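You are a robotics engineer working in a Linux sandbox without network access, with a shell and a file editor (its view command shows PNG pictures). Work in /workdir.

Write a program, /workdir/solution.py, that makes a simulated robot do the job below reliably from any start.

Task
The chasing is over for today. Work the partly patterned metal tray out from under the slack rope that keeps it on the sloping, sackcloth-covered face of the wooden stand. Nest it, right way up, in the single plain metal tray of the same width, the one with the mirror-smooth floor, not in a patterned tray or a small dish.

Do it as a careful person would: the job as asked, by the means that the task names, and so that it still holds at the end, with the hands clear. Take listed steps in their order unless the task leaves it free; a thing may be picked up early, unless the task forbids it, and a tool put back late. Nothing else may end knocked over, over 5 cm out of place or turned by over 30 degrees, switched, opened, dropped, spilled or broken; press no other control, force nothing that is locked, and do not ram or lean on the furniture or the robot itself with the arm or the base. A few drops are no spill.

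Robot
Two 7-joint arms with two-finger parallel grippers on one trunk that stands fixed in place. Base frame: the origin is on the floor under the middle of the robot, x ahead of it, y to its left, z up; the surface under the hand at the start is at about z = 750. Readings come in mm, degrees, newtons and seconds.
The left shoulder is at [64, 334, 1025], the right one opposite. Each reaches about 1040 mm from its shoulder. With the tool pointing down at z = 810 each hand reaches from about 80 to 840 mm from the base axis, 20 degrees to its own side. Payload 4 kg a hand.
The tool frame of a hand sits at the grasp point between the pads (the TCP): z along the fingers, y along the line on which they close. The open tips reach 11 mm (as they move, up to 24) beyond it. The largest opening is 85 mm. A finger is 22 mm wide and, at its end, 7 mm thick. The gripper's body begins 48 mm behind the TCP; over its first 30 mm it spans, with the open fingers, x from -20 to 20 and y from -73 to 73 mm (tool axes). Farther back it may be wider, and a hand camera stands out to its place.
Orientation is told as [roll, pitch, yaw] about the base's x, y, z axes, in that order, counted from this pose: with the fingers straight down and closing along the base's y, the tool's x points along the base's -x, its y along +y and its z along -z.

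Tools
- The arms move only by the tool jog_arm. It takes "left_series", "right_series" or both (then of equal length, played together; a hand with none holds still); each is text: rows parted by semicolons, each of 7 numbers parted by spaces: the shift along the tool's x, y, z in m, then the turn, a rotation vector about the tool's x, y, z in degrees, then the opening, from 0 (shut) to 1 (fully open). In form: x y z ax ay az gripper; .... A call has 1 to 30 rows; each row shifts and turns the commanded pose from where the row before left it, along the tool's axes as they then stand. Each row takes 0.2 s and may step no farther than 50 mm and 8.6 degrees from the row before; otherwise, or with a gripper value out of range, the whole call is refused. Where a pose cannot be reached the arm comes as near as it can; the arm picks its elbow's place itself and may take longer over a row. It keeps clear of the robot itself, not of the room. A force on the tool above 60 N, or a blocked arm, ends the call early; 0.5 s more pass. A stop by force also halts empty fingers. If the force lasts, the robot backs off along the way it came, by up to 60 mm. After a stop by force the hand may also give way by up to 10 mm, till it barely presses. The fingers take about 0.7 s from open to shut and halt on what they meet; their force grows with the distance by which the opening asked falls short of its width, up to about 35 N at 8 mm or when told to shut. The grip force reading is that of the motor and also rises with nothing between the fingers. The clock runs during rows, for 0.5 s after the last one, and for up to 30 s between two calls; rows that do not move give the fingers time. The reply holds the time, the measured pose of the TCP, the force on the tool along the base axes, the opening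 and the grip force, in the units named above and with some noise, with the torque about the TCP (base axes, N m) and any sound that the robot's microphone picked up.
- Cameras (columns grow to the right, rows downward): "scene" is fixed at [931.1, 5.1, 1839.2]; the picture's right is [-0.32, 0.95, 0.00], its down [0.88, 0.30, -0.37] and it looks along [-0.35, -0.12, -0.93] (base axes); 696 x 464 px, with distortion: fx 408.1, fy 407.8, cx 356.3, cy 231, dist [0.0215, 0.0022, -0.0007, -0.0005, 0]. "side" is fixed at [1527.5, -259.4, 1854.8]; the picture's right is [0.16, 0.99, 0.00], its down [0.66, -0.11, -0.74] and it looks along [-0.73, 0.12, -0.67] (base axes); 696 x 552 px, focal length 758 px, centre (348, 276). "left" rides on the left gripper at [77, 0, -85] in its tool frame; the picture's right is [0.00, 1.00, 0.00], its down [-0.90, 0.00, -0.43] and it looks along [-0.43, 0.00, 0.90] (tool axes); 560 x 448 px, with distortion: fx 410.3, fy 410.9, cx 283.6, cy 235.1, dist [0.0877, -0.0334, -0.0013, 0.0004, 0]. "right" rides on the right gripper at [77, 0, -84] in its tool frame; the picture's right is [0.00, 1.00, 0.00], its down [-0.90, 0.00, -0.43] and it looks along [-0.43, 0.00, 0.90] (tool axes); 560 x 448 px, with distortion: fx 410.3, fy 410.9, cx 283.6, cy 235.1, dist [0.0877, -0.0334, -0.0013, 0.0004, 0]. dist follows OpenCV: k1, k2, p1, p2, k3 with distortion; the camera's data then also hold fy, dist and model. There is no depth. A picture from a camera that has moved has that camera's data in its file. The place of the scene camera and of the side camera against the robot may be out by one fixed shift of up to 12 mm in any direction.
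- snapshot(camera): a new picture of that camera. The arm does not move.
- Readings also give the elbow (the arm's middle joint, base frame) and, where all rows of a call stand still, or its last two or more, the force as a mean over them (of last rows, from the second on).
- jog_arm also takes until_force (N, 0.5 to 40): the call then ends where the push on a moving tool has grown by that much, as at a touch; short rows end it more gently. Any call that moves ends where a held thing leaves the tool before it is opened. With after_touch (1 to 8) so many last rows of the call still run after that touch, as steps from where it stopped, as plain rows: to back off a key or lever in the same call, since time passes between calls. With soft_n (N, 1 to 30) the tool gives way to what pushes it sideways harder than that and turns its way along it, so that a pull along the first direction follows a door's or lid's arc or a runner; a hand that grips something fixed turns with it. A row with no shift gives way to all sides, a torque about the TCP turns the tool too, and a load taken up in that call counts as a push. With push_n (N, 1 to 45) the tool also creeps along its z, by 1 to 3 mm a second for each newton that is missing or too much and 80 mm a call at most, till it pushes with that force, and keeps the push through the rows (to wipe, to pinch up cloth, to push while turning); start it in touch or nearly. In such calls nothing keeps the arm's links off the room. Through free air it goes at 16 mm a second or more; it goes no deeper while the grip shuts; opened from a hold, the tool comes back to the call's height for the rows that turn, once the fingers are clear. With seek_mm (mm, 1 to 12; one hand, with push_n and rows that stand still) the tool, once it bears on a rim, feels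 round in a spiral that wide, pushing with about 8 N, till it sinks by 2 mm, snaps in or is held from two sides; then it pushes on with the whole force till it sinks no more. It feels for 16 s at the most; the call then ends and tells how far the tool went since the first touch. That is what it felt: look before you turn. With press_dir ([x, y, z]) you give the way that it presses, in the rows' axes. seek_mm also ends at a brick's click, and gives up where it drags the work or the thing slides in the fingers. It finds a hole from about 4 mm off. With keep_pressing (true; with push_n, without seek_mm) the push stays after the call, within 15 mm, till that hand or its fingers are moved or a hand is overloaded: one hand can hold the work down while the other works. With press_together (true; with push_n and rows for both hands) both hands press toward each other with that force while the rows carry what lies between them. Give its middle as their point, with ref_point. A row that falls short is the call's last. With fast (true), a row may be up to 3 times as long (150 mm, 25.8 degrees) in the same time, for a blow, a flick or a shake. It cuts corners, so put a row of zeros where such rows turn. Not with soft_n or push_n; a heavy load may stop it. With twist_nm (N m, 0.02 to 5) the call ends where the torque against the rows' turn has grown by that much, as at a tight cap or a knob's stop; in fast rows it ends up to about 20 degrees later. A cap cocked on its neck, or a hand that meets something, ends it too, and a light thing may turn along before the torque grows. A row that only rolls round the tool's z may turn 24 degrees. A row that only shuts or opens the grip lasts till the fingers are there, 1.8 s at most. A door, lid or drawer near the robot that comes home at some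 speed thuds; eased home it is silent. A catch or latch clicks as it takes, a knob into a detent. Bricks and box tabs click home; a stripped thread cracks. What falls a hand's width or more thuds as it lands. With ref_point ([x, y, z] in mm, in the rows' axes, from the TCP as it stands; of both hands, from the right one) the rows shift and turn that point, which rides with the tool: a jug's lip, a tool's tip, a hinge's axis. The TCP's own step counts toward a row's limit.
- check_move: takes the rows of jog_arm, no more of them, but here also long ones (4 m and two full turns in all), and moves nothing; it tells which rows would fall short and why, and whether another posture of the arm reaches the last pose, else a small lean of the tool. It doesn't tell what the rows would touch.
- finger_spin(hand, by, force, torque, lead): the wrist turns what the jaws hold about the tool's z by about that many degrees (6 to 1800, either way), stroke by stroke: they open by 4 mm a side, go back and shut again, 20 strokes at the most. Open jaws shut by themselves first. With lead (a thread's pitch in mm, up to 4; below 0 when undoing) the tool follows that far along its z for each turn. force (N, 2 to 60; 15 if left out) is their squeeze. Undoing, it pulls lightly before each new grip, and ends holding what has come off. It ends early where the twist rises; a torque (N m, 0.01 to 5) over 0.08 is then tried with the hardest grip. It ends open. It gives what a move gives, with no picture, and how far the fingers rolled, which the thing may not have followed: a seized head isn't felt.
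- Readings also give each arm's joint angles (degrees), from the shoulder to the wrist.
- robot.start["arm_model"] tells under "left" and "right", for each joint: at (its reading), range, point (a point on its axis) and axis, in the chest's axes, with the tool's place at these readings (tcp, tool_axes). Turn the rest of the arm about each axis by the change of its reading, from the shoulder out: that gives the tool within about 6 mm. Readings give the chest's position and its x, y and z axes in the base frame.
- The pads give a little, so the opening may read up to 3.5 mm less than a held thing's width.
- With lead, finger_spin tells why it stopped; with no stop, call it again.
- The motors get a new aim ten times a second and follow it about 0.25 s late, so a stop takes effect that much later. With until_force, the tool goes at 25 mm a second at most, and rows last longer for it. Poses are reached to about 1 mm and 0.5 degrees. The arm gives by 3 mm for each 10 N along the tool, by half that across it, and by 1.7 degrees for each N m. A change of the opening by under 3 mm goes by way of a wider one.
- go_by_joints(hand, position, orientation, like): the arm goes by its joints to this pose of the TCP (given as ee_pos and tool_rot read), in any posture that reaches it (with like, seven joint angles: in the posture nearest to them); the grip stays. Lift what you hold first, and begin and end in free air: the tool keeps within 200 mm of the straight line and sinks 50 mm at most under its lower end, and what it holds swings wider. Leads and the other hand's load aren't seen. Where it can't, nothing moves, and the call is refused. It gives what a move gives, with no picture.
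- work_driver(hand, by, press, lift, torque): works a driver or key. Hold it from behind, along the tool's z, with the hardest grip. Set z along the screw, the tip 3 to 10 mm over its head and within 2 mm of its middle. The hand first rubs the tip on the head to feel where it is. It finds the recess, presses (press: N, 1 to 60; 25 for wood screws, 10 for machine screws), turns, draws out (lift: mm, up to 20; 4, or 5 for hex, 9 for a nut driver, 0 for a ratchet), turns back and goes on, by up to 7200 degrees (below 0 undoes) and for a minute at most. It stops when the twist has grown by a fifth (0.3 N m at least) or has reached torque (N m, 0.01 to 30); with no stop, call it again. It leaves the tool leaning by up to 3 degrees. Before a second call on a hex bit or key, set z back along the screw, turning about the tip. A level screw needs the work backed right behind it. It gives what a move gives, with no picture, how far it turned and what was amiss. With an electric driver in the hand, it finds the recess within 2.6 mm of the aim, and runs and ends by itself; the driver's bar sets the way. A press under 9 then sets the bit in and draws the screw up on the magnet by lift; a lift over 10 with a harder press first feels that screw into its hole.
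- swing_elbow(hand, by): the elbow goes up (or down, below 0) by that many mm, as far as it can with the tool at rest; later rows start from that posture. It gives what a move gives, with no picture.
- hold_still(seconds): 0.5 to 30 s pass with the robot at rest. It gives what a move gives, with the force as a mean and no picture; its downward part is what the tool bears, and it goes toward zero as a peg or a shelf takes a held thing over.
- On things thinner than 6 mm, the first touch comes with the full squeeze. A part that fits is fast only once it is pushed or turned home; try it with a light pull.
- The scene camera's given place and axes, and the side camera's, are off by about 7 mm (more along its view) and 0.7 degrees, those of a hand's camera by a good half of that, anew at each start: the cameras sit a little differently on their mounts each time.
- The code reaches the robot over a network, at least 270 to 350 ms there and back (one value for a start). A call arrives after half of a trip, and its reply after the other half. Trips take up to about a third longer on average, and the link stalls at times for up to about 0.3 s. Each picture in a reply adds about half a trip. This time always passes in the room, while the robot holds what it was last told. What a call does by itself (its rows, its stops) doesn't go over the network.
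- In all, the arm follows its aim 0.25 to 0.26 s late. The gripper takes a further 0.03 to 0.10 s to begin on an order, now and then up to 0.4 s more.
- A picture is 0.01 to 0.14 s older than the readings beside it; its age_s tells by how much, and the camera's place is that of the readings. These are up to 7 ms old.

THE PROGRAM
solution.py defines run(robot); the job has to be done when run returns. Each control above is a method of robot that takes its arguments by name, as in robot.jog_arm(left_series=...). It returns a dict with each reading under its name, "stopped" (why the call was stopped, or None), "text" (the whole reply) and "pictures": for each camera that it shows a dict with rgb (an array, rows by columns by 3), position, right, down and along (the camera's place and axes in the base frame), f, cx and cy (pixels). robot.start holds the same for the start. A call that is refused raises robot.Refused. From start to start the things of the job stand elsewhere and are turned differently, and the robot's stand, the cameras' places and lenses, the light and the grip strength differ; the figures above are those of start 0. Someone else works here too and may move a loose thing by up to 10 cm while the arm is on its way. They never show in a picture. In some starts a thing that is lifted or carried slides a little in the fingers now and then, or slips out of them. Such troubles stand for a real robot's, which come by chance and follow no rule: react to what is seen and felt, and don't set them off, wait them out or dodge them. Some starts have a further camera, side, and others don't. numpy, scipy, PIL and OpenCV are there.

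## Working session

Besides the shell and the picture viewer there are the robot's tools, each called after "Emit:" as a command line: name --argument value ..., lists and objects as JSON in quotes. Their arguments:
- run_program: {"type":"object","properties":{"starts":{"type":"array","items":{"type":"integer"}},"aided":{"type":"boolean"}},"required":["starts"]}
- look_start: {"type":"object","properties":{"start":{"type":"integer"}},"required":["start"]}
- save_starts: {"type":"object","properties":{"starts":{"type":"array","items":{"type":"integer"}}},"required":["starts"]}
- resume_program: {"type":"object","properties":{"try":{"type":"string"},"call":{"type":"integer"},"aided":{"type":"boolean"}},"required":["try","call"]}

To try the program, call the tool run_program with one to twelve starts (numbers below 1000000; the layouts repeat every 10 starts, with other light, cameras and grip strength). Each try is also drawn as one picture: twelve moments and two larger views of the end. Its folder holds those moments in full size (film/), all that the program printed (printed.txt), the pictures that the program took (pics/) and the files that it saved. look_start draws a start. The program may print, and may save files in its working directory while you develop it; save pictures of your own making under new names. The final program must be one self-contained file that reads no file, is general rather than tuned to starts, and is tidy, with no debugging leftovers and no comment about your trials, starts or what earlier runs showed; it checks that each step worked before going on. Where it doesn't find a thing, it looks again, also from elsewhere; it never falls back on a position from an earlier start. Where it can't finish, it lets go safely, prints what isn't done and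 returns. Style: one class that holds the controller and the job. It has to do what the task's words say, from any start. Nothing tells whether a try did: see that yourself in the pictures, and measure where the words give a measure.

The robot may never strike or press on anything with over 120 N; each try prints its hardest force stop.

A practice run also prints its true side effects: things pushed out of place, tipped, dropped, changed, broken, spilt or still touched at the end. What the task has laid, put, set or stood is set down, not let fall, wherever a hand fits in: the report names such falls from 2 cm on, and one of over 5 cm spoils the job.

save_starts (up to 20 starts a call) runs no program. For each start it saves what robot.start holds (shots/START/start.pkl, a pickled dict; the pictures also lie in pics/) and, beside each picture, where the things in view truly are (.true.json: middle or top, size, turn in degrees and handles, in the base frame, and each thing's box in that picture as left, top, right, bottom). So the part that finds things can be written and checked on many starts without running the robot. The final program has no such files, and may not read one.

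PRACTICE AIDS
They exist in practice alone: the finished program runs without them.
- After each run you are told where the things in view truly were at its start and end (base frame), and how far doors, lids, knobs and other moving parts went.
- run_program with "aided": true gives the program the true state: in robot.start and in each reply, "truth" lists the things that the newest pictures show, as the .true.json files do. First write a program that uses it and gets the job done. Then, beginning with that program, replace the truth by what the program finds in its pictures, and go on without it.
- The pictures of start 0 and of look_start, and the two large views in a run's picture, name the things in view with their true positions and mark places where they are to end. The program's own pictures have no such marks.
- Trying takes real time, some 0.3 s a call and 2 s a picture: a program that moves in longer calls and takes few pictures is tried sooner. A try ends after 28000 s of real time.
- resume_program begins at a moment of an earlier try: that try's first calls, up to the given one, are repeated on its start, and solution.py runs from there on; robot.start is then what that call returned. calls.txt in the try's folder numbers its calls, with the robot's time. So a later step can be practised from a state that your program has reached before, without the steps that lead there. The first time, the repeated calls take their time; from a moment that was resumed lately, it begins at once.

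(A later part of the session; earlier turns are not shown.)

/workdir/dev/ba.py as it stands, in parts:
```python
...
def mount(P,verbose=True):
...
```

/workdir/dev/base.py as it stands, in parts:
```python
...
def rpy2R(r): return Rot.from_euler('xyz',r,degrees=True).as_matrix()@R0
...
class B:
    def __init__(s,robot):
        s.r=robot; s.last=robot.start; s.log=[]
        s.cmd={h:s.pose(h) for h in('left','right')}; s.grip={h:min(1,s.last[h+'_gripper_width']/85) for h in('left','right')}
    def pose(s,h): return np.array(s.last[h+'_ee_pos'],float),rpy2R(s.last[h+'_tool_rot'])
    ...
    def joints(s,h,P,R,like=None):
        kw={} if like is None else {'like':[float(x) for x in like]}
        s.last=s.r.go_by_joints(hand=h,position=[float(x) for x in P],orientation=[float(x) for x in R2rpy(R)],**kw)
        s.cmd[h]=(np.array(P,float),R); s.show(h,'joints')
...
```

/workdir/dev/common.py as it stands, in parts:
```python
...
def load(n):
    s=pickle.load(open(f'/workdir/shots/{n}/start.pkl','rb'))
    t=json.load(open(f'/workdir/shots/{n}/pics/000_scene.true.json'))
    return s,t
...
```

View /workdir/view/b1.png

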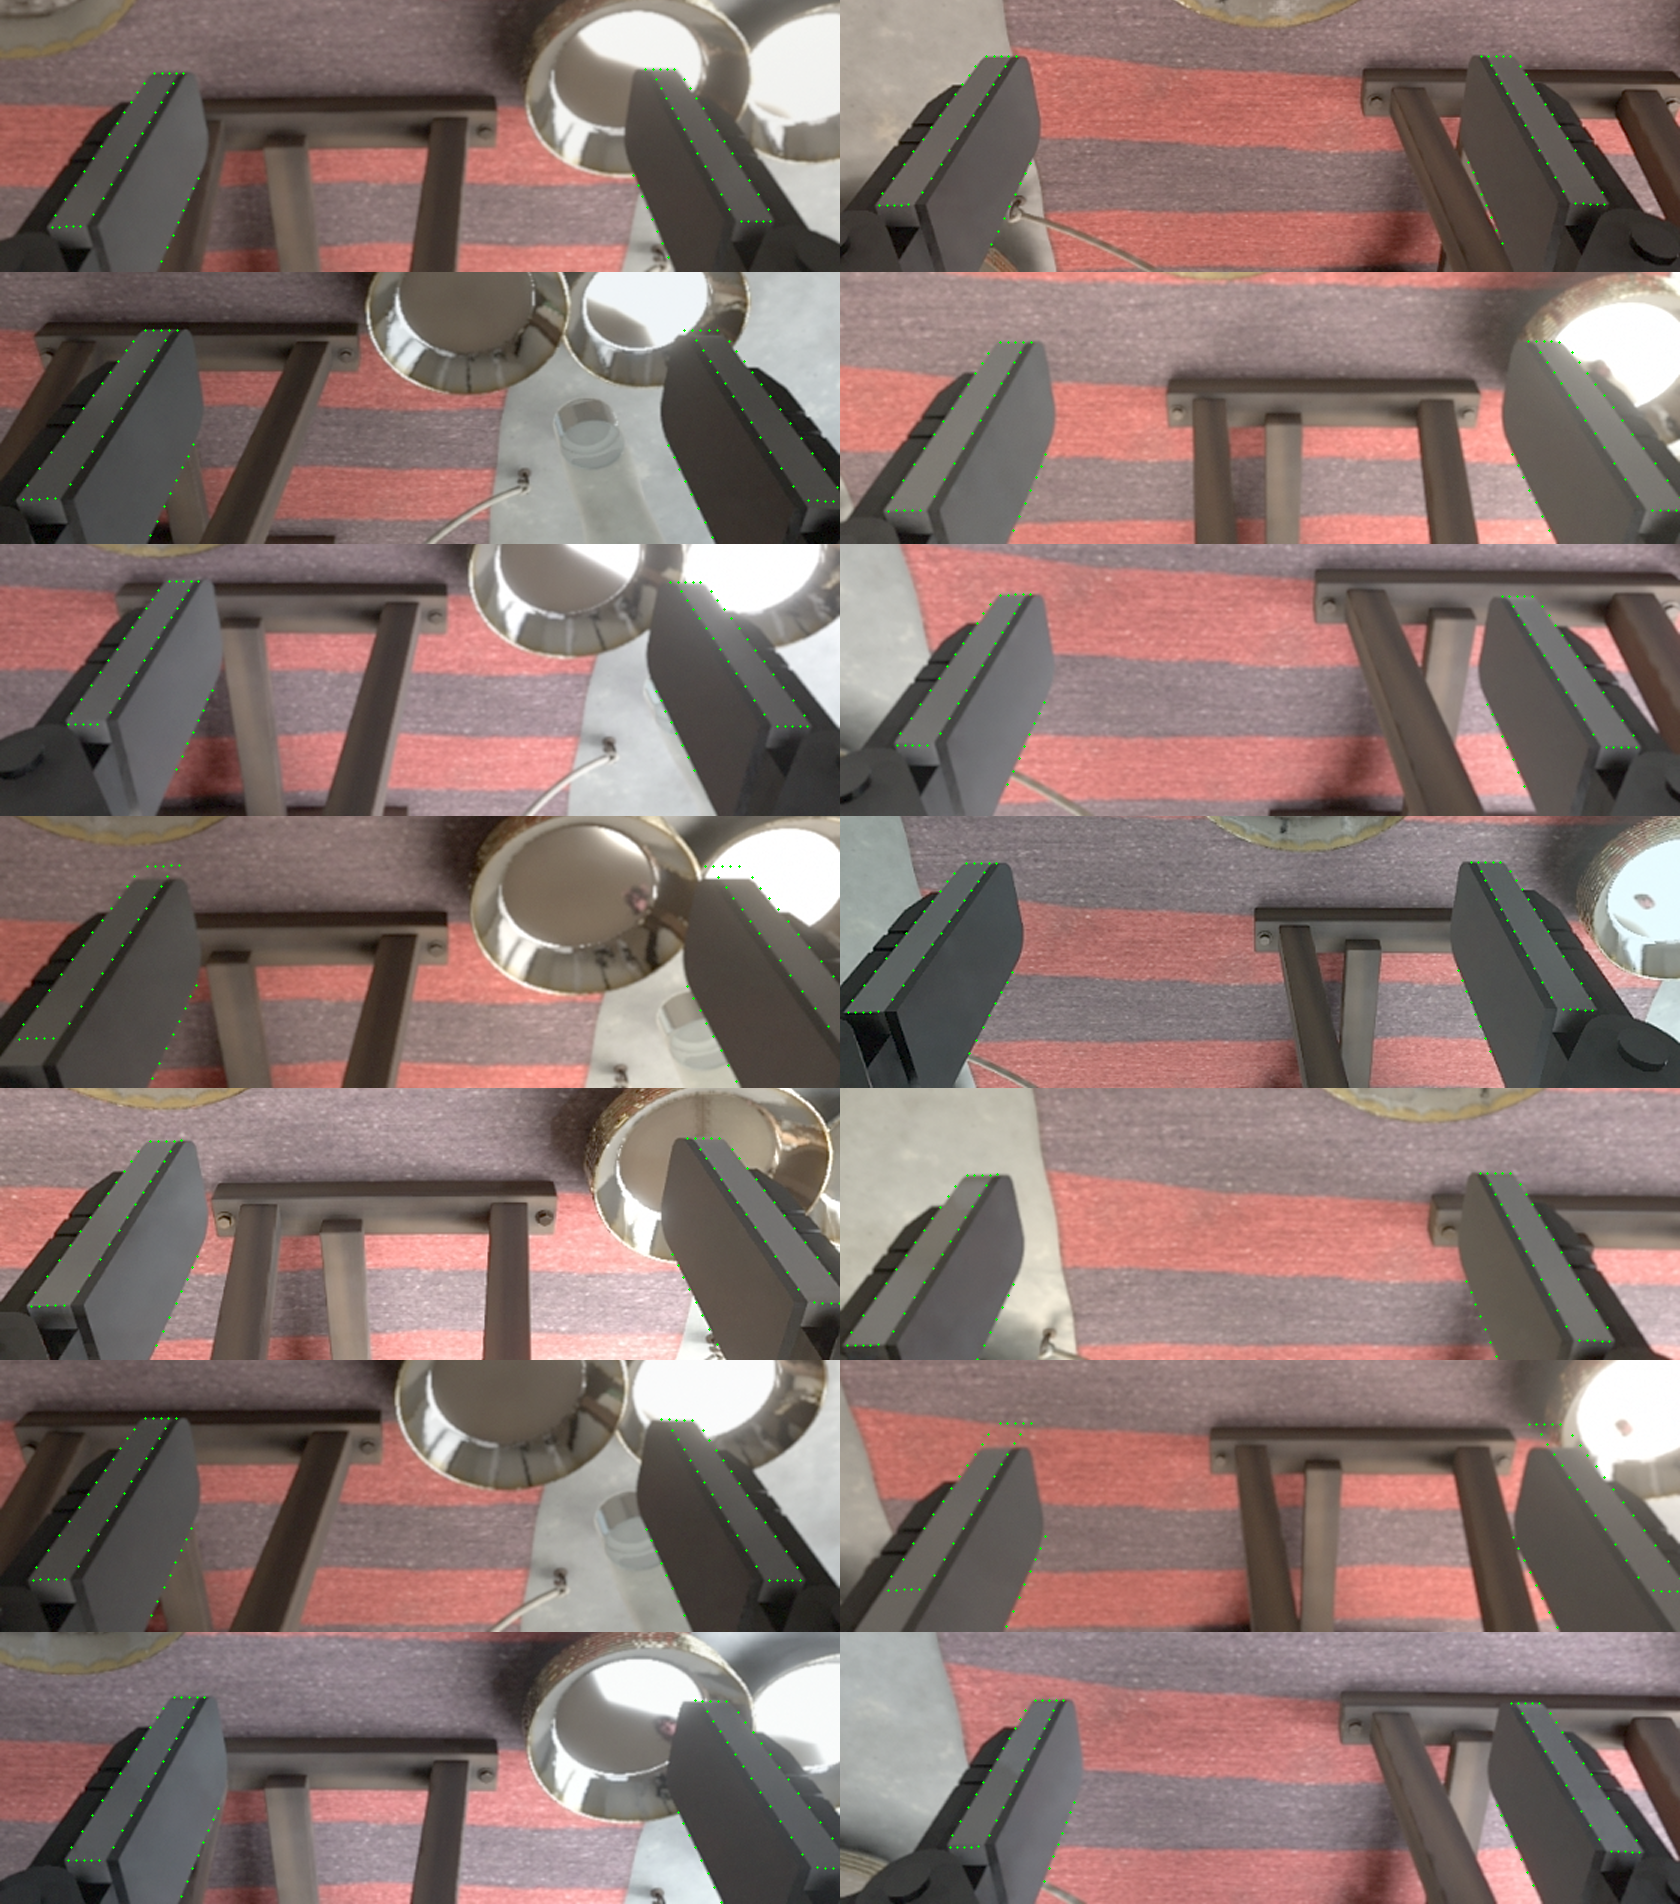

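```bash
cd /workdir/dev; cat > p0_head.py <<'E'
"""Works the part-chased tray out from under its rope and nests it in the plain tray.

Lengths are in mm and angles in degrees. A tray's pose is a frame (place, axes) at the middle
of its rim, with z out of its hollow. A tool pose is a frame of the same kind.
"""
import cv2
import numpy as np
from scipy.optimize import least_squares
from scipy.spatial.transform import Rotation

RIM, FLOOR, DEPTH, WALL = 145.0, 114.0, 28.0, 42.0      # tray: radii, depth, slope of the wall
TABLE = 750.0
UP = np.array([0.0, 0.0, 1.0])
TOOL_DOWN = np.diag([-1.0, 1.0, -1.0])
SIDE = {"left": 1, "right": -1}


class TrayJob:
E
cat > p1_geo.py <<'E'
    # ------------------------------------------------------------------ geometry

    @staticmethod
    def unit(v):
        v = np.asarray(v, float)
        return v / np.linalg.norm(v, axis=-1, keepdims=True)

    @staticmethod
    def turn(vector):
        """Rotation matrix of a rotation vector in degrees."""
        return Rotation.from_rotvec(np.radians(vector)).as_matrix()

    @staticmethod
    def angle(a, b):
        """Angle between two unit vectors."""
        return np.degrees(np.arccos(np.clip(a @ b, -1, 1)))

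    def axes(self, normal, ahead=(1.0, 0.0, 0.0)):
        """Axes with z along the normal and x as near to `ahead` as that allows."""
        z = self.unit(normal)
        x = self.unit(ahead - z * (z @ ahead))
        return np.column_stack([x, np.cross(z, x), z])

    @staticmethod
    def circle(tray, radius=RIM, sunk=0.0, count=144):
        """Points and tangents of a circle on the tray, `sunk` below its rim."""
        place, axes = tray
        a = np.linspace(0, 2 * np.pi, count, endpoint=False)
        out = np.column_stack([np.cos(a), np.sin(a)]) @ axes[:, :2].T
        along = np.column_stack([-np.sin(a), np.cos(a)]) @ axes[:, :2].T
        return place + radius * out - sunk * axes[:, 2], along

E
cat > p2_vis.py <<'E'
    # ------------------------------------------------------------------ cameras

    def make_view(self, picture, hand=None):
        """A picture made ready for measuring; a hand's picture also keeps the tool's pose."""
        lens = np.array([[picture["f"], 0, picture["cx"]],
                         [0, picture.get("fy", picture["f"]), picture["cy"]], [0, 0, 1.0]])
        dist = picture.get("dist")
        axes = np.column_stack([picture["right"], picture["down"], picture["along"]])
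        image = np.sqrt(np.asarray(picture["rgb"], np.float32) / 255)
        view = {"lens": lens, "dist": np.zeros(5) if dist is None else np.array(dist, float),
                "place": np.array(picture["position"], float),
                "axes": Rotation.from_matrix(axes).as_matrix(),
                "image": cv2.GaussianBlur(image, (0, 0), 0.7), "hand": hand}
        if hand:
            view["tool"] = self.pose(hand)
            view["opening"] = self.reading[hand + "_gripper_width"]
            view["given"] = view["place"], view["axes"]
            view = self.remount(view, self.mount[hand])
        return view

    def remount(self, view, error):
        """The view with its camera shifted and turned off the given mount (tool axes)."""
        place, axes = view["given"]
        tool = view["tool"][1]
        return dict(view, place=place + tool @ error[:3], axes=self.turn(tool @ error[3:]) @ axes)

    @staticmethod
    def project(view, points):
        local = (points - view["place"]) @ view["axes"]
        depth = np.maximum(local[..., 2], 1.0)
        x, y = np.clip(local[..., 0] / depth, -1.3, 1.3), np.clip(local[..., 1] / depth, -1.3, 1.3)
        k1, k2, p1, p2, k3 = view["dist"]
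        r2 = x * x + y * y
        gain = 1 + r2 * (k1 + r2 * (k2 + r2 * k3))
        bent = np.stack([x * gain + 2 * p1 * x * y + p2 * (r2 + 2 * x * x),
                         y * gain + p1 * (r2 + 2 * y * y) + 2 * p2 * x * y], axis=-1)
        return bent * np.diag(view["lens"])[:2] + view["lens"][:2, 2]

    @staticmethod
    def rays(view, pixels):
        flat = cv2.undistortPoints(np.asarray(pixels, float).reshape(-1, 1, 2), view["lens"], view["dist"])
        return np.column_stack([flat[:, 0], np.ones(len(flat))]) @ view["axes"].T

    @staticmethod
    def sample(image, pixels):
        pixels = pixels.astype(np.float32)
        return cv2.remap(image, pixels[..., 0], pixels[..., 1], cv2.INTER_LINEAR,
                         borderMode=cv2.BORDER_REPLICATE)

    def in_sight(self, view, points):
        """Which points lie inside the picture and not behind the camera's own fingers."""
        pixels = self.project(view, points)
        size = view["image"].shape[1::-1]
        seen = np.all((pixels > 3) & (pixels < np.subtract(size, 4)), axis=1)
        if view["hand"]:
            place, axes = view["tool"]
            eye = (view["place"] - place) @ axes
            way = (points - view["place"]) @ axes
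            half = view["opening"] / 2
            tip = 24 - 13 * (half / 42.5) ** 2
            for x in (-11, 0, 11):
                _, y, z = (eye + way * ((x - eye[0]) / np.minimum(way[:, :1], -1e-6))).T
                outer = half + 17 + 2.5 * np.maximum(tip - 38 - z, 0)
                seen &= ~((z < tip + 1) & (abs(y) > half - 3) & (abs(y) < outer))
        return seen

    def find_edges(self, view, points, tangents, spread):
        """For each model point the likeliest edge across its curve: pixel, normal, offset, contrast."""
        pixels = self.project(view, points)
        along = self.unit(self.project(view, points + 0.5 * tangents) - pixels + 1e-9)
        across = np.column_stack([along[:, 1], -along[:, 0]])
        steps = np.arange(-3 * spread - 1, 3 * spread + 1.1, 0.5)
        line = pixels[:, None] + steps[None, :, None] * across[:, None]
        profile = sum(self.sample(view["image"], line + k * along[:, None]) for k in (-1.5, 0, 1.5)) / 3
        slope = 2 * np.linalg.norm(np.gradient(profile, axis=1), axis=2)
        before, at, after = slope[:, :-2], slope[:, 1:-1], slope[:, 2:]
        peaks = np.where((at >= before) & (at > after), at, 0)
        best = np.argmax(np.sqrt(peaks) * np.exp(-steps[1:-1] ** 2 / (2 * spread ** 2)), axis=1)
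        pick = np.arange(len(best)), best
        fine = 0.25 * (after[pick] - before[pick]) / np.maximum(2 * at[pick] - before[pick] - after[pick], 1e-9)
        offset = steps[1:-1][best] + np.clip(fine, -0.25, 0.25)
        return pixels + across * offset[:, None], across, offset, peaks[pick]

    def pad_outline(self, view):
        """Edges of the open finger pads: points, tangents, and which of them run lengthwise."""
        half = view["opening"] / 2
        lines = []
        for s in (-1, 1):
            lines += [((11, s * (half + 1.5), -24), (11, s * (half + 1.5), 5), 12),
                      ((11, s * (half + 6.7), -24), (11, s * (half + 6.7), 5), 12),
                      ((-11, s * half, -14), (-11, s * half, 4), 8),
                      ((11, s * (half + 2.2), -26), (11, s * (half + 6), -26), 6),
                      ((11, s * (half + 0.7), 8.1), (11, s * (half + 6), 8.1), 6)]
        points = np.vstack([np.linspace(a, b, n) for a, b, n in lines])
        tangents = np.vstack([np.tile(self.unit(np.subtract(b, a)), (n, 1)) for a, b, n in lines])
        place, axes = view["tool"]
        return place + points @ axes.T, tangents @ axes.T, tangents[:, 2] > 0.5

    def calibrate(self, views):
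        """Measures how a hand's camera sits on its mount, from the open pads in its pictures."""
        outlines = [self.pad_outline(view) for view in views]
        lengthwise = outlines[0][2]

        def best_shift(shifts, used):
            total = 0
            for view, (points, tangents, _) in zip(views, outlines):
                view = self.remount(view, np.zeros(6))
                across = self.find_edges(view, points[used], tangents[used], 1)[1]
                pixels = self.project(view, points[used] - (shifts @ view["tool"][1].T)[:, None])
                step = self.sample(view["image"], pixels + across) - self.sample(view["image"], pixels - across)
                total = total + np.sqrt(np.minimum(np.linalg.norm(step, axis=2), 0.15)).mean(axis=1)
            return shifts[np.argmax(total)]

        shift = best_shift(np.mgrid[-13:13.1:0.4, -10:10.1:0.25, 0:1].reshape(3, -1).T, lengthwise)
        shift = best_shift(shift + np.outer(np.arange(-18, 18.1, 0.25), UP), ~lengthwise)
        shift = best_shift(shift + np.mgrid[-2:2.1:0.4, -1:1.1:0.25, -3:3.1:0.5].reshape(3, -1).T,
                           np.ones_like(lengthwise))
        error = np.r_[shift, 0, 0, 0]
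        for spread in (2, 1.5, 1):
            found = [self.find_edges(self.remount(view, error), points, tangents, spread)
                     for view, (points, tangents, _) in zip(views, outlines)]

            def misfit(e):
                parts = [np.minimum(contrast / 0.03, 1)
                         * np.sum((self.project(self.remount(view, e), outline[0]) - edge) * across, axis=1)
                         for view, outline, (edge, across, _, contrast) in zip(views, outlines, found)]
                return np.r_[np.concatenate(parts), e[:3] / 10, e[3:] * 2]

            error = least_squares(misfit, error, loss="soft_l1", f_scale=0.4).x
        self.mount[views[0]["hand"]] = error
        return [self.remount(view, error) for view in views]

    # ------------------------------------------------------------------ finding trays

    def tilts(self, around, most, step):
        """Normals on a grid round the given one."""
        axes = self.axes(around)
        span = np.arange(-(most // step), most // step + 1) * step
        return [axes @ self.turn([a, b, 0])[:, 2] for a in span for b in span if np.hypot(a, b) <= most]

    def vote_rims(self, view, normals, low, high, keep):
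        """Circles of the tray's width that the picture's edges vote for, with the middle in a box."""
        box = np.array(np.meshgrid(*zip(low, high))).reshape(3, -1).T
        dx, dy = (cv2.Sobel(view["image"], cv2.CV_32F, *order) for order in ((1, 0), (0, 1)))
        channel = np.argmax(dx ** 2 + dy ** 2, axis=2)[..., None]
        dx, dy = (np.take_along_axis(d, channel, 2)[..., 0] for d in (dx, dy))
        rows, cols = np.nonzero(cv2.Canny((dx * 1000).astype(np.int16), (dy * 1000).astype(np.int16),
                                          100, 220, L2gradient=True))
        if len(rows) < 50:
            return []
        pixels = np.column_stack([cols, rows]).astype(float)
        ray = self.rays(view, pixels)
        along = self.unit(np.column_stack([-dy[rows, cols], dx[rows, cols]]))
        sheet = np.cross(ray, self.rays(view, pixels + along))
        cell = 4.0
        found = []
        for normal in normals:
            axes = self.axes(normal)
            corners = (box - view["place"]) @ axes
            first, last = corners.min(axis=0), corners.max(axis=0)
            size = ((last - first)[:2] / cell).astype(int) + 1
            local = ray @ axes
            facing = local[:, 2] < -0.1
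            spot = local[facing, :2] / -local[facing, 2:]
            inward = RIM * self.unit(sheet[facing] @ axes[:, :2] + 1e-15)
            spot, inward = np.vstack([spot, spot]), np.vstack([inward, -inward])
            height = max(-last[2], 40.0)
            while height < -first[2]:
                index = np.floor((height * spot + inward - first[:2]) / cell).astype(int)
                index = index[np.all((index >= 0) & (index < size), axis=1)]
                votes = np.bincount(index[:, 0] * size[1] + index[:, 1], minlength=size.prod())
                votes = cv2.GaussianBlur(votes.reshape(size).astype(np.float32), (0, 0), 1.0)
                for _ in range(2):
                    i, j = np.unravel_index(np.argmax(votes), size)
                    offset = axes @ np.r_[first[:2] + cell * (np.array([i, j]) + 0.5), -height]
                    place = view["place"] + offset
                    if np.all((place >= low) & (place <= high)):
                        found.append((votes[i, j] * np.linalg.norm(offset), place, axes))
                    votes[max(i - 10, 0):i + 11, max(j - 10, 0):j + 11] = 0
                height *= 1.025
        picked = []
        for _, place, axes in sorted(found, key=lambda item: -item[0]):
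            if all(np.linalg.norm(place - p) > 25 or self.angle(axes[:, 2], a[:, 2]) > 15 for p, a in picked):
                picked.append((place, axes))
                if len(picked) == keep:
                    break
        return picked

    def fit_rim(self, views, tray, spreads=(3, 2, 1.5, 1, 1), shift_sd=30.0, tilt_sd=10.0):
        """Moves a tray's pose till its rim lies on the edges of all the views."""
        def moved(change):
            return tray[0] + change[:3], tray[1] @ self.turn([change[3], change[4], 0])

        change = np.zeros(5)
        for spread in spreads:
            points, tangents = self.circle(moved(change))
            found = [(view, self.in_sight(view, points), *self.find_edges(view, points, tangents, spread))
                     for view in views]

            def misfit(c):
                rim = self.circle(moved(c))[0]
                parts = [seen * np.minimum(contrast / 0.06, 1) * np.sum((self.project(view, rim) - edge) * across, axis=1)
                         for view, seen, edge, across, _, contrast in found]
                return np.r_[np.concatenate(parts), c[:3] / shift_sd, c[3:] / tilt_sd]

            change = least_squares(misfit, change, loss="cauchy", f_scale=spread / 2, max_nfev=12).x
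        return moved(change)

    def support(self, view, tray, radius=RIM, sunk=0.0):
        """The share of a circle on the tray that shows as an edge, of what should be in sight."""
        points, tangents = self.circle(tray, radius, sunk)
        seen = self.in_sight(view, points)
        _, _, offset, contrast = self.find_edges(view, points, tangents, 1)
        return np.sum(seen * np.minimum(contrast / 0.06, 1) * np.exp(-offset ** 2 / 2)) / max(seen.sum(), 50)

E
cat > mk.sh <<'E'
#!/bin/bash
cd /workdir/dev; cat p[0-9]_*.py > job.py
E
chmod +x mk.sh; ./mk.sh
cat > dv.py <<'E'
from common import *
import job, time
from base import rpy2R
np.set_printoptions(precision=2,suppress=True,linewidth=200)
class J(job.TrayJob):
    def __init__(s,reading): s.reading=reading; s.mount={h:np.zeros(6) for h in job.SIDE}
    def pose(s,h): return np.array(s.reading[h+'_ee_pos']),rpy2R(s.reading[h+'_tool_rot'])
def show(j,v,trays,s=1.5,pts=()):
    im=cv2.resize((255*np.clip(v['image'],0,1)**1.5).astype(np.uint8),None,fx=s,fy=s,interpolation=cv2.INTER_CUBIC)
    cols=[(0,255,0),(0,255,255),(255,0,255),(255,255,0),(0,128,255),(255,0,0)]
    cs=[]
    for k,t in enumerate(trays):
        X=j.circle(t,count=72)[0]; cs.append((X[j.in_sight(v,X)],k)); X=j.circle(t,job.FLOOR,job.DEPTH,36)[0]; cs.append((X[j.in_sight(v,X)],k))
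    cs+=[(p,3) for p in pts]
    for X,k in cs:
        for u,w in j.project(v,X): cv2.circle(im,(int(round((u+.5)*s-.5)),int(round((w+.5)*s-.5))),1,cols[k%6],-1)
    return im
NT=np.array([.486,.123,.865]);NT/=np.linalg.norm(NT)
E
cat > v1.py <<'E'
from dv import *
M=[];E=[];E0=[]
for n in range(40):
    s,t=load(n); j=J(s); pl=np.array(t['things'][1]['centre'])+[0,0,14]
    for h in job.SIDE:
        v0=j.make_view(s['pictures'][h],h); t0=time.time(); v=j.calibrate([v0])[0]; M.append(j.mount[h])
        X,T,_=j.pad_outline(v); e=j.find_edges(v,X,T,1)
        msg='%d %s %s pad %.2f'%(n,h,j.mount[h],np.mean(abs(e[2])<.7))
        if j.in_sight(v,j.circle((pl,np.eye(3)))[0]).mean()>.8:
            c=j.vote_rims(v,[job.UP],pl-[150,150,25],pl+[150,150,25],1)[0]
            f=j.fit_rim([v],c,tilt_sd=1); f0=j.fit_rim([v0],c,(8,5,3,2,1,1),tilt_sd=1)
            E.append(f[0]-pl);E0.append(f0[0]-pl)
            msg+=' %s %s %s sup %.2f %.2f tilt %.1f'%(c[0]-pl,f[0]-pl,f0[0]-pl,j.support(v,f),j.support(v,f,job.FLOOR,job.DEPTH),j.angle(f[1][:,2],job.UP))
        print(msg,'side' in s['pictures'],'%.1f'%(time.time()-t0))
print(np.mean(M,0),np.std(M,0));print(np.mean(E,0),np.std(E,0),np.mean(E0,0),np.std(E0,0))
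E
python3 v1.py
```

```text
0 left [ 2.64  2.04 -4.45 -0.13  0.04  0.48] pad 0.90 True 0.1
0 right [ 0.63  3.31 -3.1   0.06  0.05  0.15] pad 0.93 [ 0.    0.   -0.49] [-1.1  -0.91 -3.83] [ 0.04 -3.13 -6.47] sup 0.90 0.65 tilt 1.7 True 0.1
1 left [-2.66  0.8   4.    0.3  -0.19 -0.06] pad 0.88 True 0.0
1 right [-0.09 -1.93  4.23 -0.11  0.01 -0.01] pad 0.95 [0.   0.   0.79] [-1.77 -1.24 -2.76] [-1.79 -0.3   1.6 ] sup 0.88 0.79 tilt 3.0 True 0.1
2 left [-4.3  -0.97 -5.72  0.25  0.38 -0.09] pad 0.82 True 0.0
2 right [-0.86  0.07 -1.98  0.06 -0.05 -0.16] pad 0.91 [ 0.    0.   -8.99] [-0.03 -1.23 -1.53] [-0.95 -1.16 -3.76] sup 0.83 0.45 tilt 0.6 True 0.1
3 left [-5.92 -2.25  9.    0.2   0.14  0.24] pad 0.74 True 0.0
3 right [-0.85  5.62 -1.82 -0.06  0.11  0.15] pad 0.98 [ 0.    0.   -1.81] [-0.21  0.09 -3.67] [-0.14 -5.6  -5.12] sup 0.89 0.83 tilt 2.3 True 0.1
4 left [-4.47 -2.65  2.54  0.11  0.02  0.23] pad 0.89 True 0.0
4 right [ 4.58  3.46  2.7  -0.3  -0.07  0.03] pad 0.97 [0.   0.   2.82] [-1.12  0.97 -1.24] [ 2.84 -4.89  0.44] sup 0.90 0.55 tilt 2.3 True 0.1
5 left [-0.42 -1.07 -0.14 -0.35 -0.41 -0.45] pad 0.95 True 0.0
5 right [-2.4  -3.11 10.39 -0.21  0.06 -0.12] pad 0.85 [ 4.   -4.   -0.84] [ 4.31 -3.86 -2.68] [-1.13 -2.34  6.13] sup 0.78 0.75 tilt 1.3 True 0.1
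6 left [ 0.66 -4.82  1.    0.44 -0.18 -0.08] pad 0.89 True 0.0
6 right [ 6.99 -4.38 -5.09  0.36 -0.17 -0.19] pad 0.97 [4.   0.   2.42] [ 2.82 -3.4  -2.93] [ 8.41  3.49 -8.27] sup 0.88 0.63 tilt 2.0 True 0.1
7 left [-1.41  0.46 -4.87  0.14  0.32  0.15] pad 0.88 True 0.0
7 right [ 2.3   1.11 -3.92  0.1   0.05 -0.17] pad 0.95 [ 0.    0.   -0.62] [ 0.02 -0.03  1.24] [ 2.99 -3.28 -6.03] sup 0.90 0.62 tilt 0.4 True 0.1
8 left [ 2.4  -0.83 -1.29 -0.01  0.23 -0.14] pad 0.86 True 0.0
8 right [-5.46 -0.52  4.76  0.45  0.31 -0.24] pad 0.90 [ 0.   -4.    1.58] [-0.01 -3.48 -4.74] [-2.63  0.27  1.26] sup 0.80 0.51 tilt 3.1 True 0.1
9 left [ 4.54  0.3  -6.77  0.12 -0.02  0.05] pad 0.90 True 0.0
9 right [-2.25 -0.46  7.1  -0.41  0.12 -0.34] pad 0.97 True 0.0
10 left [-4.13  0.46  4.32  0.6   0.08  0.74] pad 0.88 True 0.1
10 right [ 4.26 -1.52 -3.82  0.19  0.08 -0.08] pad 0.81 [ 4.   -4.   -0.29] [ 4.01 -4.48 -2.07] [ 9.02 -1.51 -5.63] sup 0.90 0.85 tilt 3.3 True 0.1
11 left [ 0.44  1.35  0.03 -0.03  0.59  0.09] pad 0.91 True 0.0
11 right [ 5.18  2.69 -6.91 -0.14 -0.03 -0.03] pad 0.94 [0.   0.   2.28] [-1.92  0.02 -2.16] [ 3.04 -3.84 -9.15] sup 0.96 0.71 tilt 2.8 True 0.1
12 left [ 0.66  2.47 -3.43  0.01  0.09 -0.08] pad 0.98 True 0.0
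12 right [-4.96  6.97  7.01  0.05 -0.08  0.26] pad 0.73 True 0.0
13 left [ 0.75  1.49 -0.59  0.01  0.13 -0.13] pad 0.93 True 0.0
13 right [ 2.5   2.43 -2.19  0.12  0.09 -0.24] pad 1.00 [ 0.    0.   -1.25] [-1.46  0.24 -1.71] [ 2.05 -1.88 -3.35] sup 0.87 0.75 tilt 0.9 True 0.1
14 left [-2.27  5.07 -3.11  0.11  0.05  0.54] pad 0.98 [ 0.   -0.   -1.85] [-1.22  0.59  0.57] [-1.01 -4.04 -4.16] sup 0.89 0.61 tilt 0.3 True 0.1
14 right [-0.4  -1.39  4.58 -0.05 -0.08  0.06] pad 0.98 [0.   0.   2.93] [-1.85  0.93 -1.78] [-1.42  1.34 -1.19] sup 0.92 0.63 tilt 2.1 True 0.1
15 left [  2.46  -1.5  -10.66  -0.39   0.28  -0.34] pad 0.90 True 0.0
15 right [-3.66  2.58  8.87  0.17  0.14  0.28] pad 0.90 True 0.1
16 left [ 1.92 -2.69 -3.63  0.27  0.46  0.12] pad 0.85 True 0.0
16 right [-1.49 -1.83 -1.24  0.27  0.21  0.05] pad 0.97 [ 0.   -4.    2.61] [-1.41 -0.91 -2.91] [-1.28  3.29 -3.28] sup 0.91 0.65 tilt 2.3 True 0.1
17 left [-0.08  3.37 -0.9   0.25  0.21 -0.03] pad 0.97 True 0.1
17 right [-0.68  0.49  3.28  0.29  0.29  0.16] pad 0.85 [0.   0.   2.92] [-2.31 -0.91 -3.45] [-0.59  1.39  0.29] sup 0.81 0.67 tilt 2.4 True 0.1
18 left [ 2.1   3.77 -4.46  0.04  0.28 -0.02] pad 0.95 True 0.0
18 right [-5.84 -0.72  5.59 -0.08  0.32  0.13] pad 0.94 [ 0.   -4.   -8.47] [-1.02 -3.24 -3.86] [-4.35 -2.83  2.43] sup 0.87 0.61 tilt 2.2 True 0.1
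19 left [  1.23  -0.03 -12.5   -0.19   0.09  -0.06] pad 0.93 True 0.0
19 right [-5.32  1.21  4.77 -0.32  0.4  -0.02] pad 0.97 [ 0.   -4.   -0.53] [-2.77 -2.58 -3.46] [-4.39 -6.83  2.39] sup 0.90 0.83 tilt 3.4 True 0.1
20 left [-0.62  1.87  1.45  0.39  0.16  0.07] pad 0.99 True 0.1
20 right [ 4.35  1.57 -1.92 -0.14  0.38  0.22] pad 0.97 [0.  0.  0.7] [-0.11 -1.77 -1.38] [ 7.89 -3.7  -1.62] sup 0.88 0.72 tilt 2.2 True 0.1
21 left [-0.74  1.28  6.01  0.1  -0.65  0.04] pad 0.70 True 0.0
21 right [-2.11  1.86  4.33 -0.16  0.44  0.16] pad 0.97 [0.   0.   2.83] [-1.32  0.57 -0.39] [-0.17 -2.29  4.35] sup 0.97 0.55 tilt 1.3 True 0.1
22 left [ 0.23  1.26 -3.87  0.   -0.5  -0.03] pad 0.95 True 0.1
22 right [-4.58  3.45 -1.27 -0.27  0.57  0.07] pad 0.89 [-4.    0.   -8.92] [-3.99 -2.08 -5.55] [-5.37 -6.18 -1.12] sup 0.85 0.44 tilt 2.8 True 0.1
23 left [ 0.1  -3.09  4.92  0.03 -0.38  0.14] pad 0.88 True 0.0
23 right [ 4.68  4.    0.41 -0.02 -0.2   0.43] pad 0.94 [ 0.    0.   -1.06] [-1.29 -0.88 -4.08] [ 1.5  -3.63 -4.31] sup 0.92 0.79 tilt 2.7 True 0.1
24 left [-6.33  3.26  3.21  0.16 -0.08 -0.1 ] pad 0.94 [ 0.    0.   -1.01] [-2.38  0.39 -1.22] [-9.74 -1.72  1.16] sup 0.85 0.58 tilt 0.3 True 0.1
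24 right [ 0.61  3.91  3.53 -0.36 -0.03 -0.32] pad 0.92 [-4.    0.    2.86] [-2.5   0.79 -1.19] [-1.33 -6.81  1.35] sup 0.83 0.54 tilt 2.0 True 0.1
25 left [ 3.4   2.69 -3.41 -0.23  0.17 -0.12] pad 0.94 True 0.0
25 right [ 6.48  4.89 -8.16  0.09 -0.09  0.29] pad 0.85 [ 4.    0.   -0.46] [ 0.07  0.12 -1.84] [  6.26  -4.1  -10.41] sup 0.82 0.60 tilt 3.6 True 0.1
26 left [ 2.7  -4.37  4.22  0.12 -0.39  0.32] pad 0.84 True 0.1
26 right [-7.42 -0.99  7.79 -0.12  0.35  0.2 ] pad 0.97 [0.   0.   1.35] [-0.55 -0.89 -2.47] [-5.17 -0.5   6.  ] sup 0.87 0.75 tilt 1.1 True 0.1
27 left [ 3.23  1.1   2.43 -0.06 -0.28 -0.2 ] pad 0.85 True 0.0
27 right [ 1.83  0.6  -2.04  0.16 -0.21  0.65] pad 0.97 [0.   0.   2.63] [ 0.02 -1.23 -3.54] [ 0.35  0.94 -5.94] sup 0.92 0.74 tilt 1.7 True 0.1
28 left [ 4.88 -2.91 -5.85  0.13  0.79  0.13] pad 0.98 True 0.0
28 right [ 7.86 -1.71 -4.11  0.12  0.16  0.13] pad 0.98 [0.   0.   2.47] [ 0.39 -1.02 -1.29] [ 9.36  2.08 -4.79] sup 0.87 0.69 tilt 1.7 True 0.1
29 left [ 0.16  1.3   1.42  0.41  0.15 -0.13] pad 0.84 True 0.1
29 right [ 0.65  2.91 -1.55 -0.3  -0.11  0.29] pad 0.92 True 0.0
30 left [-5.92 -1.88 -0.89  0.19  0.01  0.12] pad 1.00 True 0.0
30 right [-4.17 -1.44  5.36  0.23  0.26  0.31] pad 0.99 [0.   0.   2.94] [-1.57 -1.08 -1.58] [-3.35  2.92  4.24] sup 0.86 0.77 tilt 2.3 True 0.1
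31 left [ 2.34  1.92 -2.54  0.05 -0.03  0.39] pad 0.85 True 0.0
31 right [ 4.31 -0.4   0.67 -0.22  0.1  -0.08] pad 0.91 [0.   0.   2.66] [-0.93  0.86 -1.29] [ 4.21 -0.66 -0.7 ] sup 0.97 0.78 tilt 1.8 True 0.1
32 left [-2.97  0.61 -2.16 -0.18 -0.42  0.09] pad 0.91 True 0.1
32 right [-4.91 -0.23  6.84 -0.12 -0.01  0.19] pad 0.91 [ 0.    0.   -8.29] [ 1.04 -2.36 -5.01] [-5.97 -2.1   1.54] sup 0.85 0.61 tilt 2.6 True 0.1
33 left [2.41 0.4  0.96 0.1  0.03 0.29] pad 0.83 True 0.0
33 right [-1.66  3.13  8.28  0.03 -0.07 -0.26] pad 0.91 [ 0.   -4.    1.34] [-0.03 -1.15 -6.28] [-1.55 -4.97  1.84] sup 0.81 0.62 tilt 3.1 True 0.1
34 left [ 0.05  0.02  2.22 -0.09  0.19  0.34] pad 0.92 [ 0.    0.   -1.16] [-1.57 -0.16 -0.2 ] [ 1.59 -2.53  1.56] sup 0.85 0.60 tilt 0.1 True 0.1
34 right [-1.89  1.27  3.15 -0.21 -0.28 -0.05] pad 0.92 [0.   0.   2.86] [-0.48  2.44 -1.82] [-3.34 -1.32 -3.29] sup 0.94 0.69 tilt 2.3 True 0.1
35 left [-0.27  4.36  1.86 -0.14 -0.53  0.01] pad 0.83 True 0.0
35 right [-3.14 -0.71  3.27  0.26  0.03  0.2 ] pad 0.95 True 0.0
36 left [-1.59 -2.09 -2.24 -0.38  0.22  0.14] pad 0.77 True 0.0
36 right [ 3.94 -0.61 -4.31  0.12 -0.44  0.43] pad 0.86 [0.   0.   1.38] [-1.04 -0.19 -2.65] [ 1.59  0.57 -8.62] sup 0.87 0.60 tilt 3.1 True 0.1
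37 left [  1.12  -3.25 -11.84   0.09   0.62  -0.01] pad 0.90 True 0.0
37 right [ 2.01 -0.7   3.68  0.2   0.12  0.1 ] pad 0.86 [0.   0.   2.92] [-0.   -1.97 -3.44] [2.97 0.62 0.63] sup 0.85 0.70 tilt 3.7 True 0.1
38 left [-6.3   0.29 -0.87  0.03  0.37  0.1 ] pad 0.95 True 0.0
38 right [ 1.7  -3.05 -4.27 -0.47  0.53  0.07] pad 0.98 [0.   0.   2.46] [-0.8  -1.13 -0.96] [ 5.19 -1.84 -4.42] sup 0.85 0.68 tilt 1.4 True 0.1
39 left [ 1.25  0.38 -5.28 -0.04  0.17 -0.44] pad 0.89 True 0.1
39 right [-1.96 -2.93  1.31  0.02  0.22  0.2 ] pad 0.85 True 0.0
[-0.12  0.46  0.03  0.02  0.07  0.07] [3.45 2.47 4.84 0.22 0.27 0.23]
[-0.65 -0.92 -2.41] [1.64 1.51 1.6 ] [ 0.37 -1.81 -1.74] [4.34 2.71 4.23]
```

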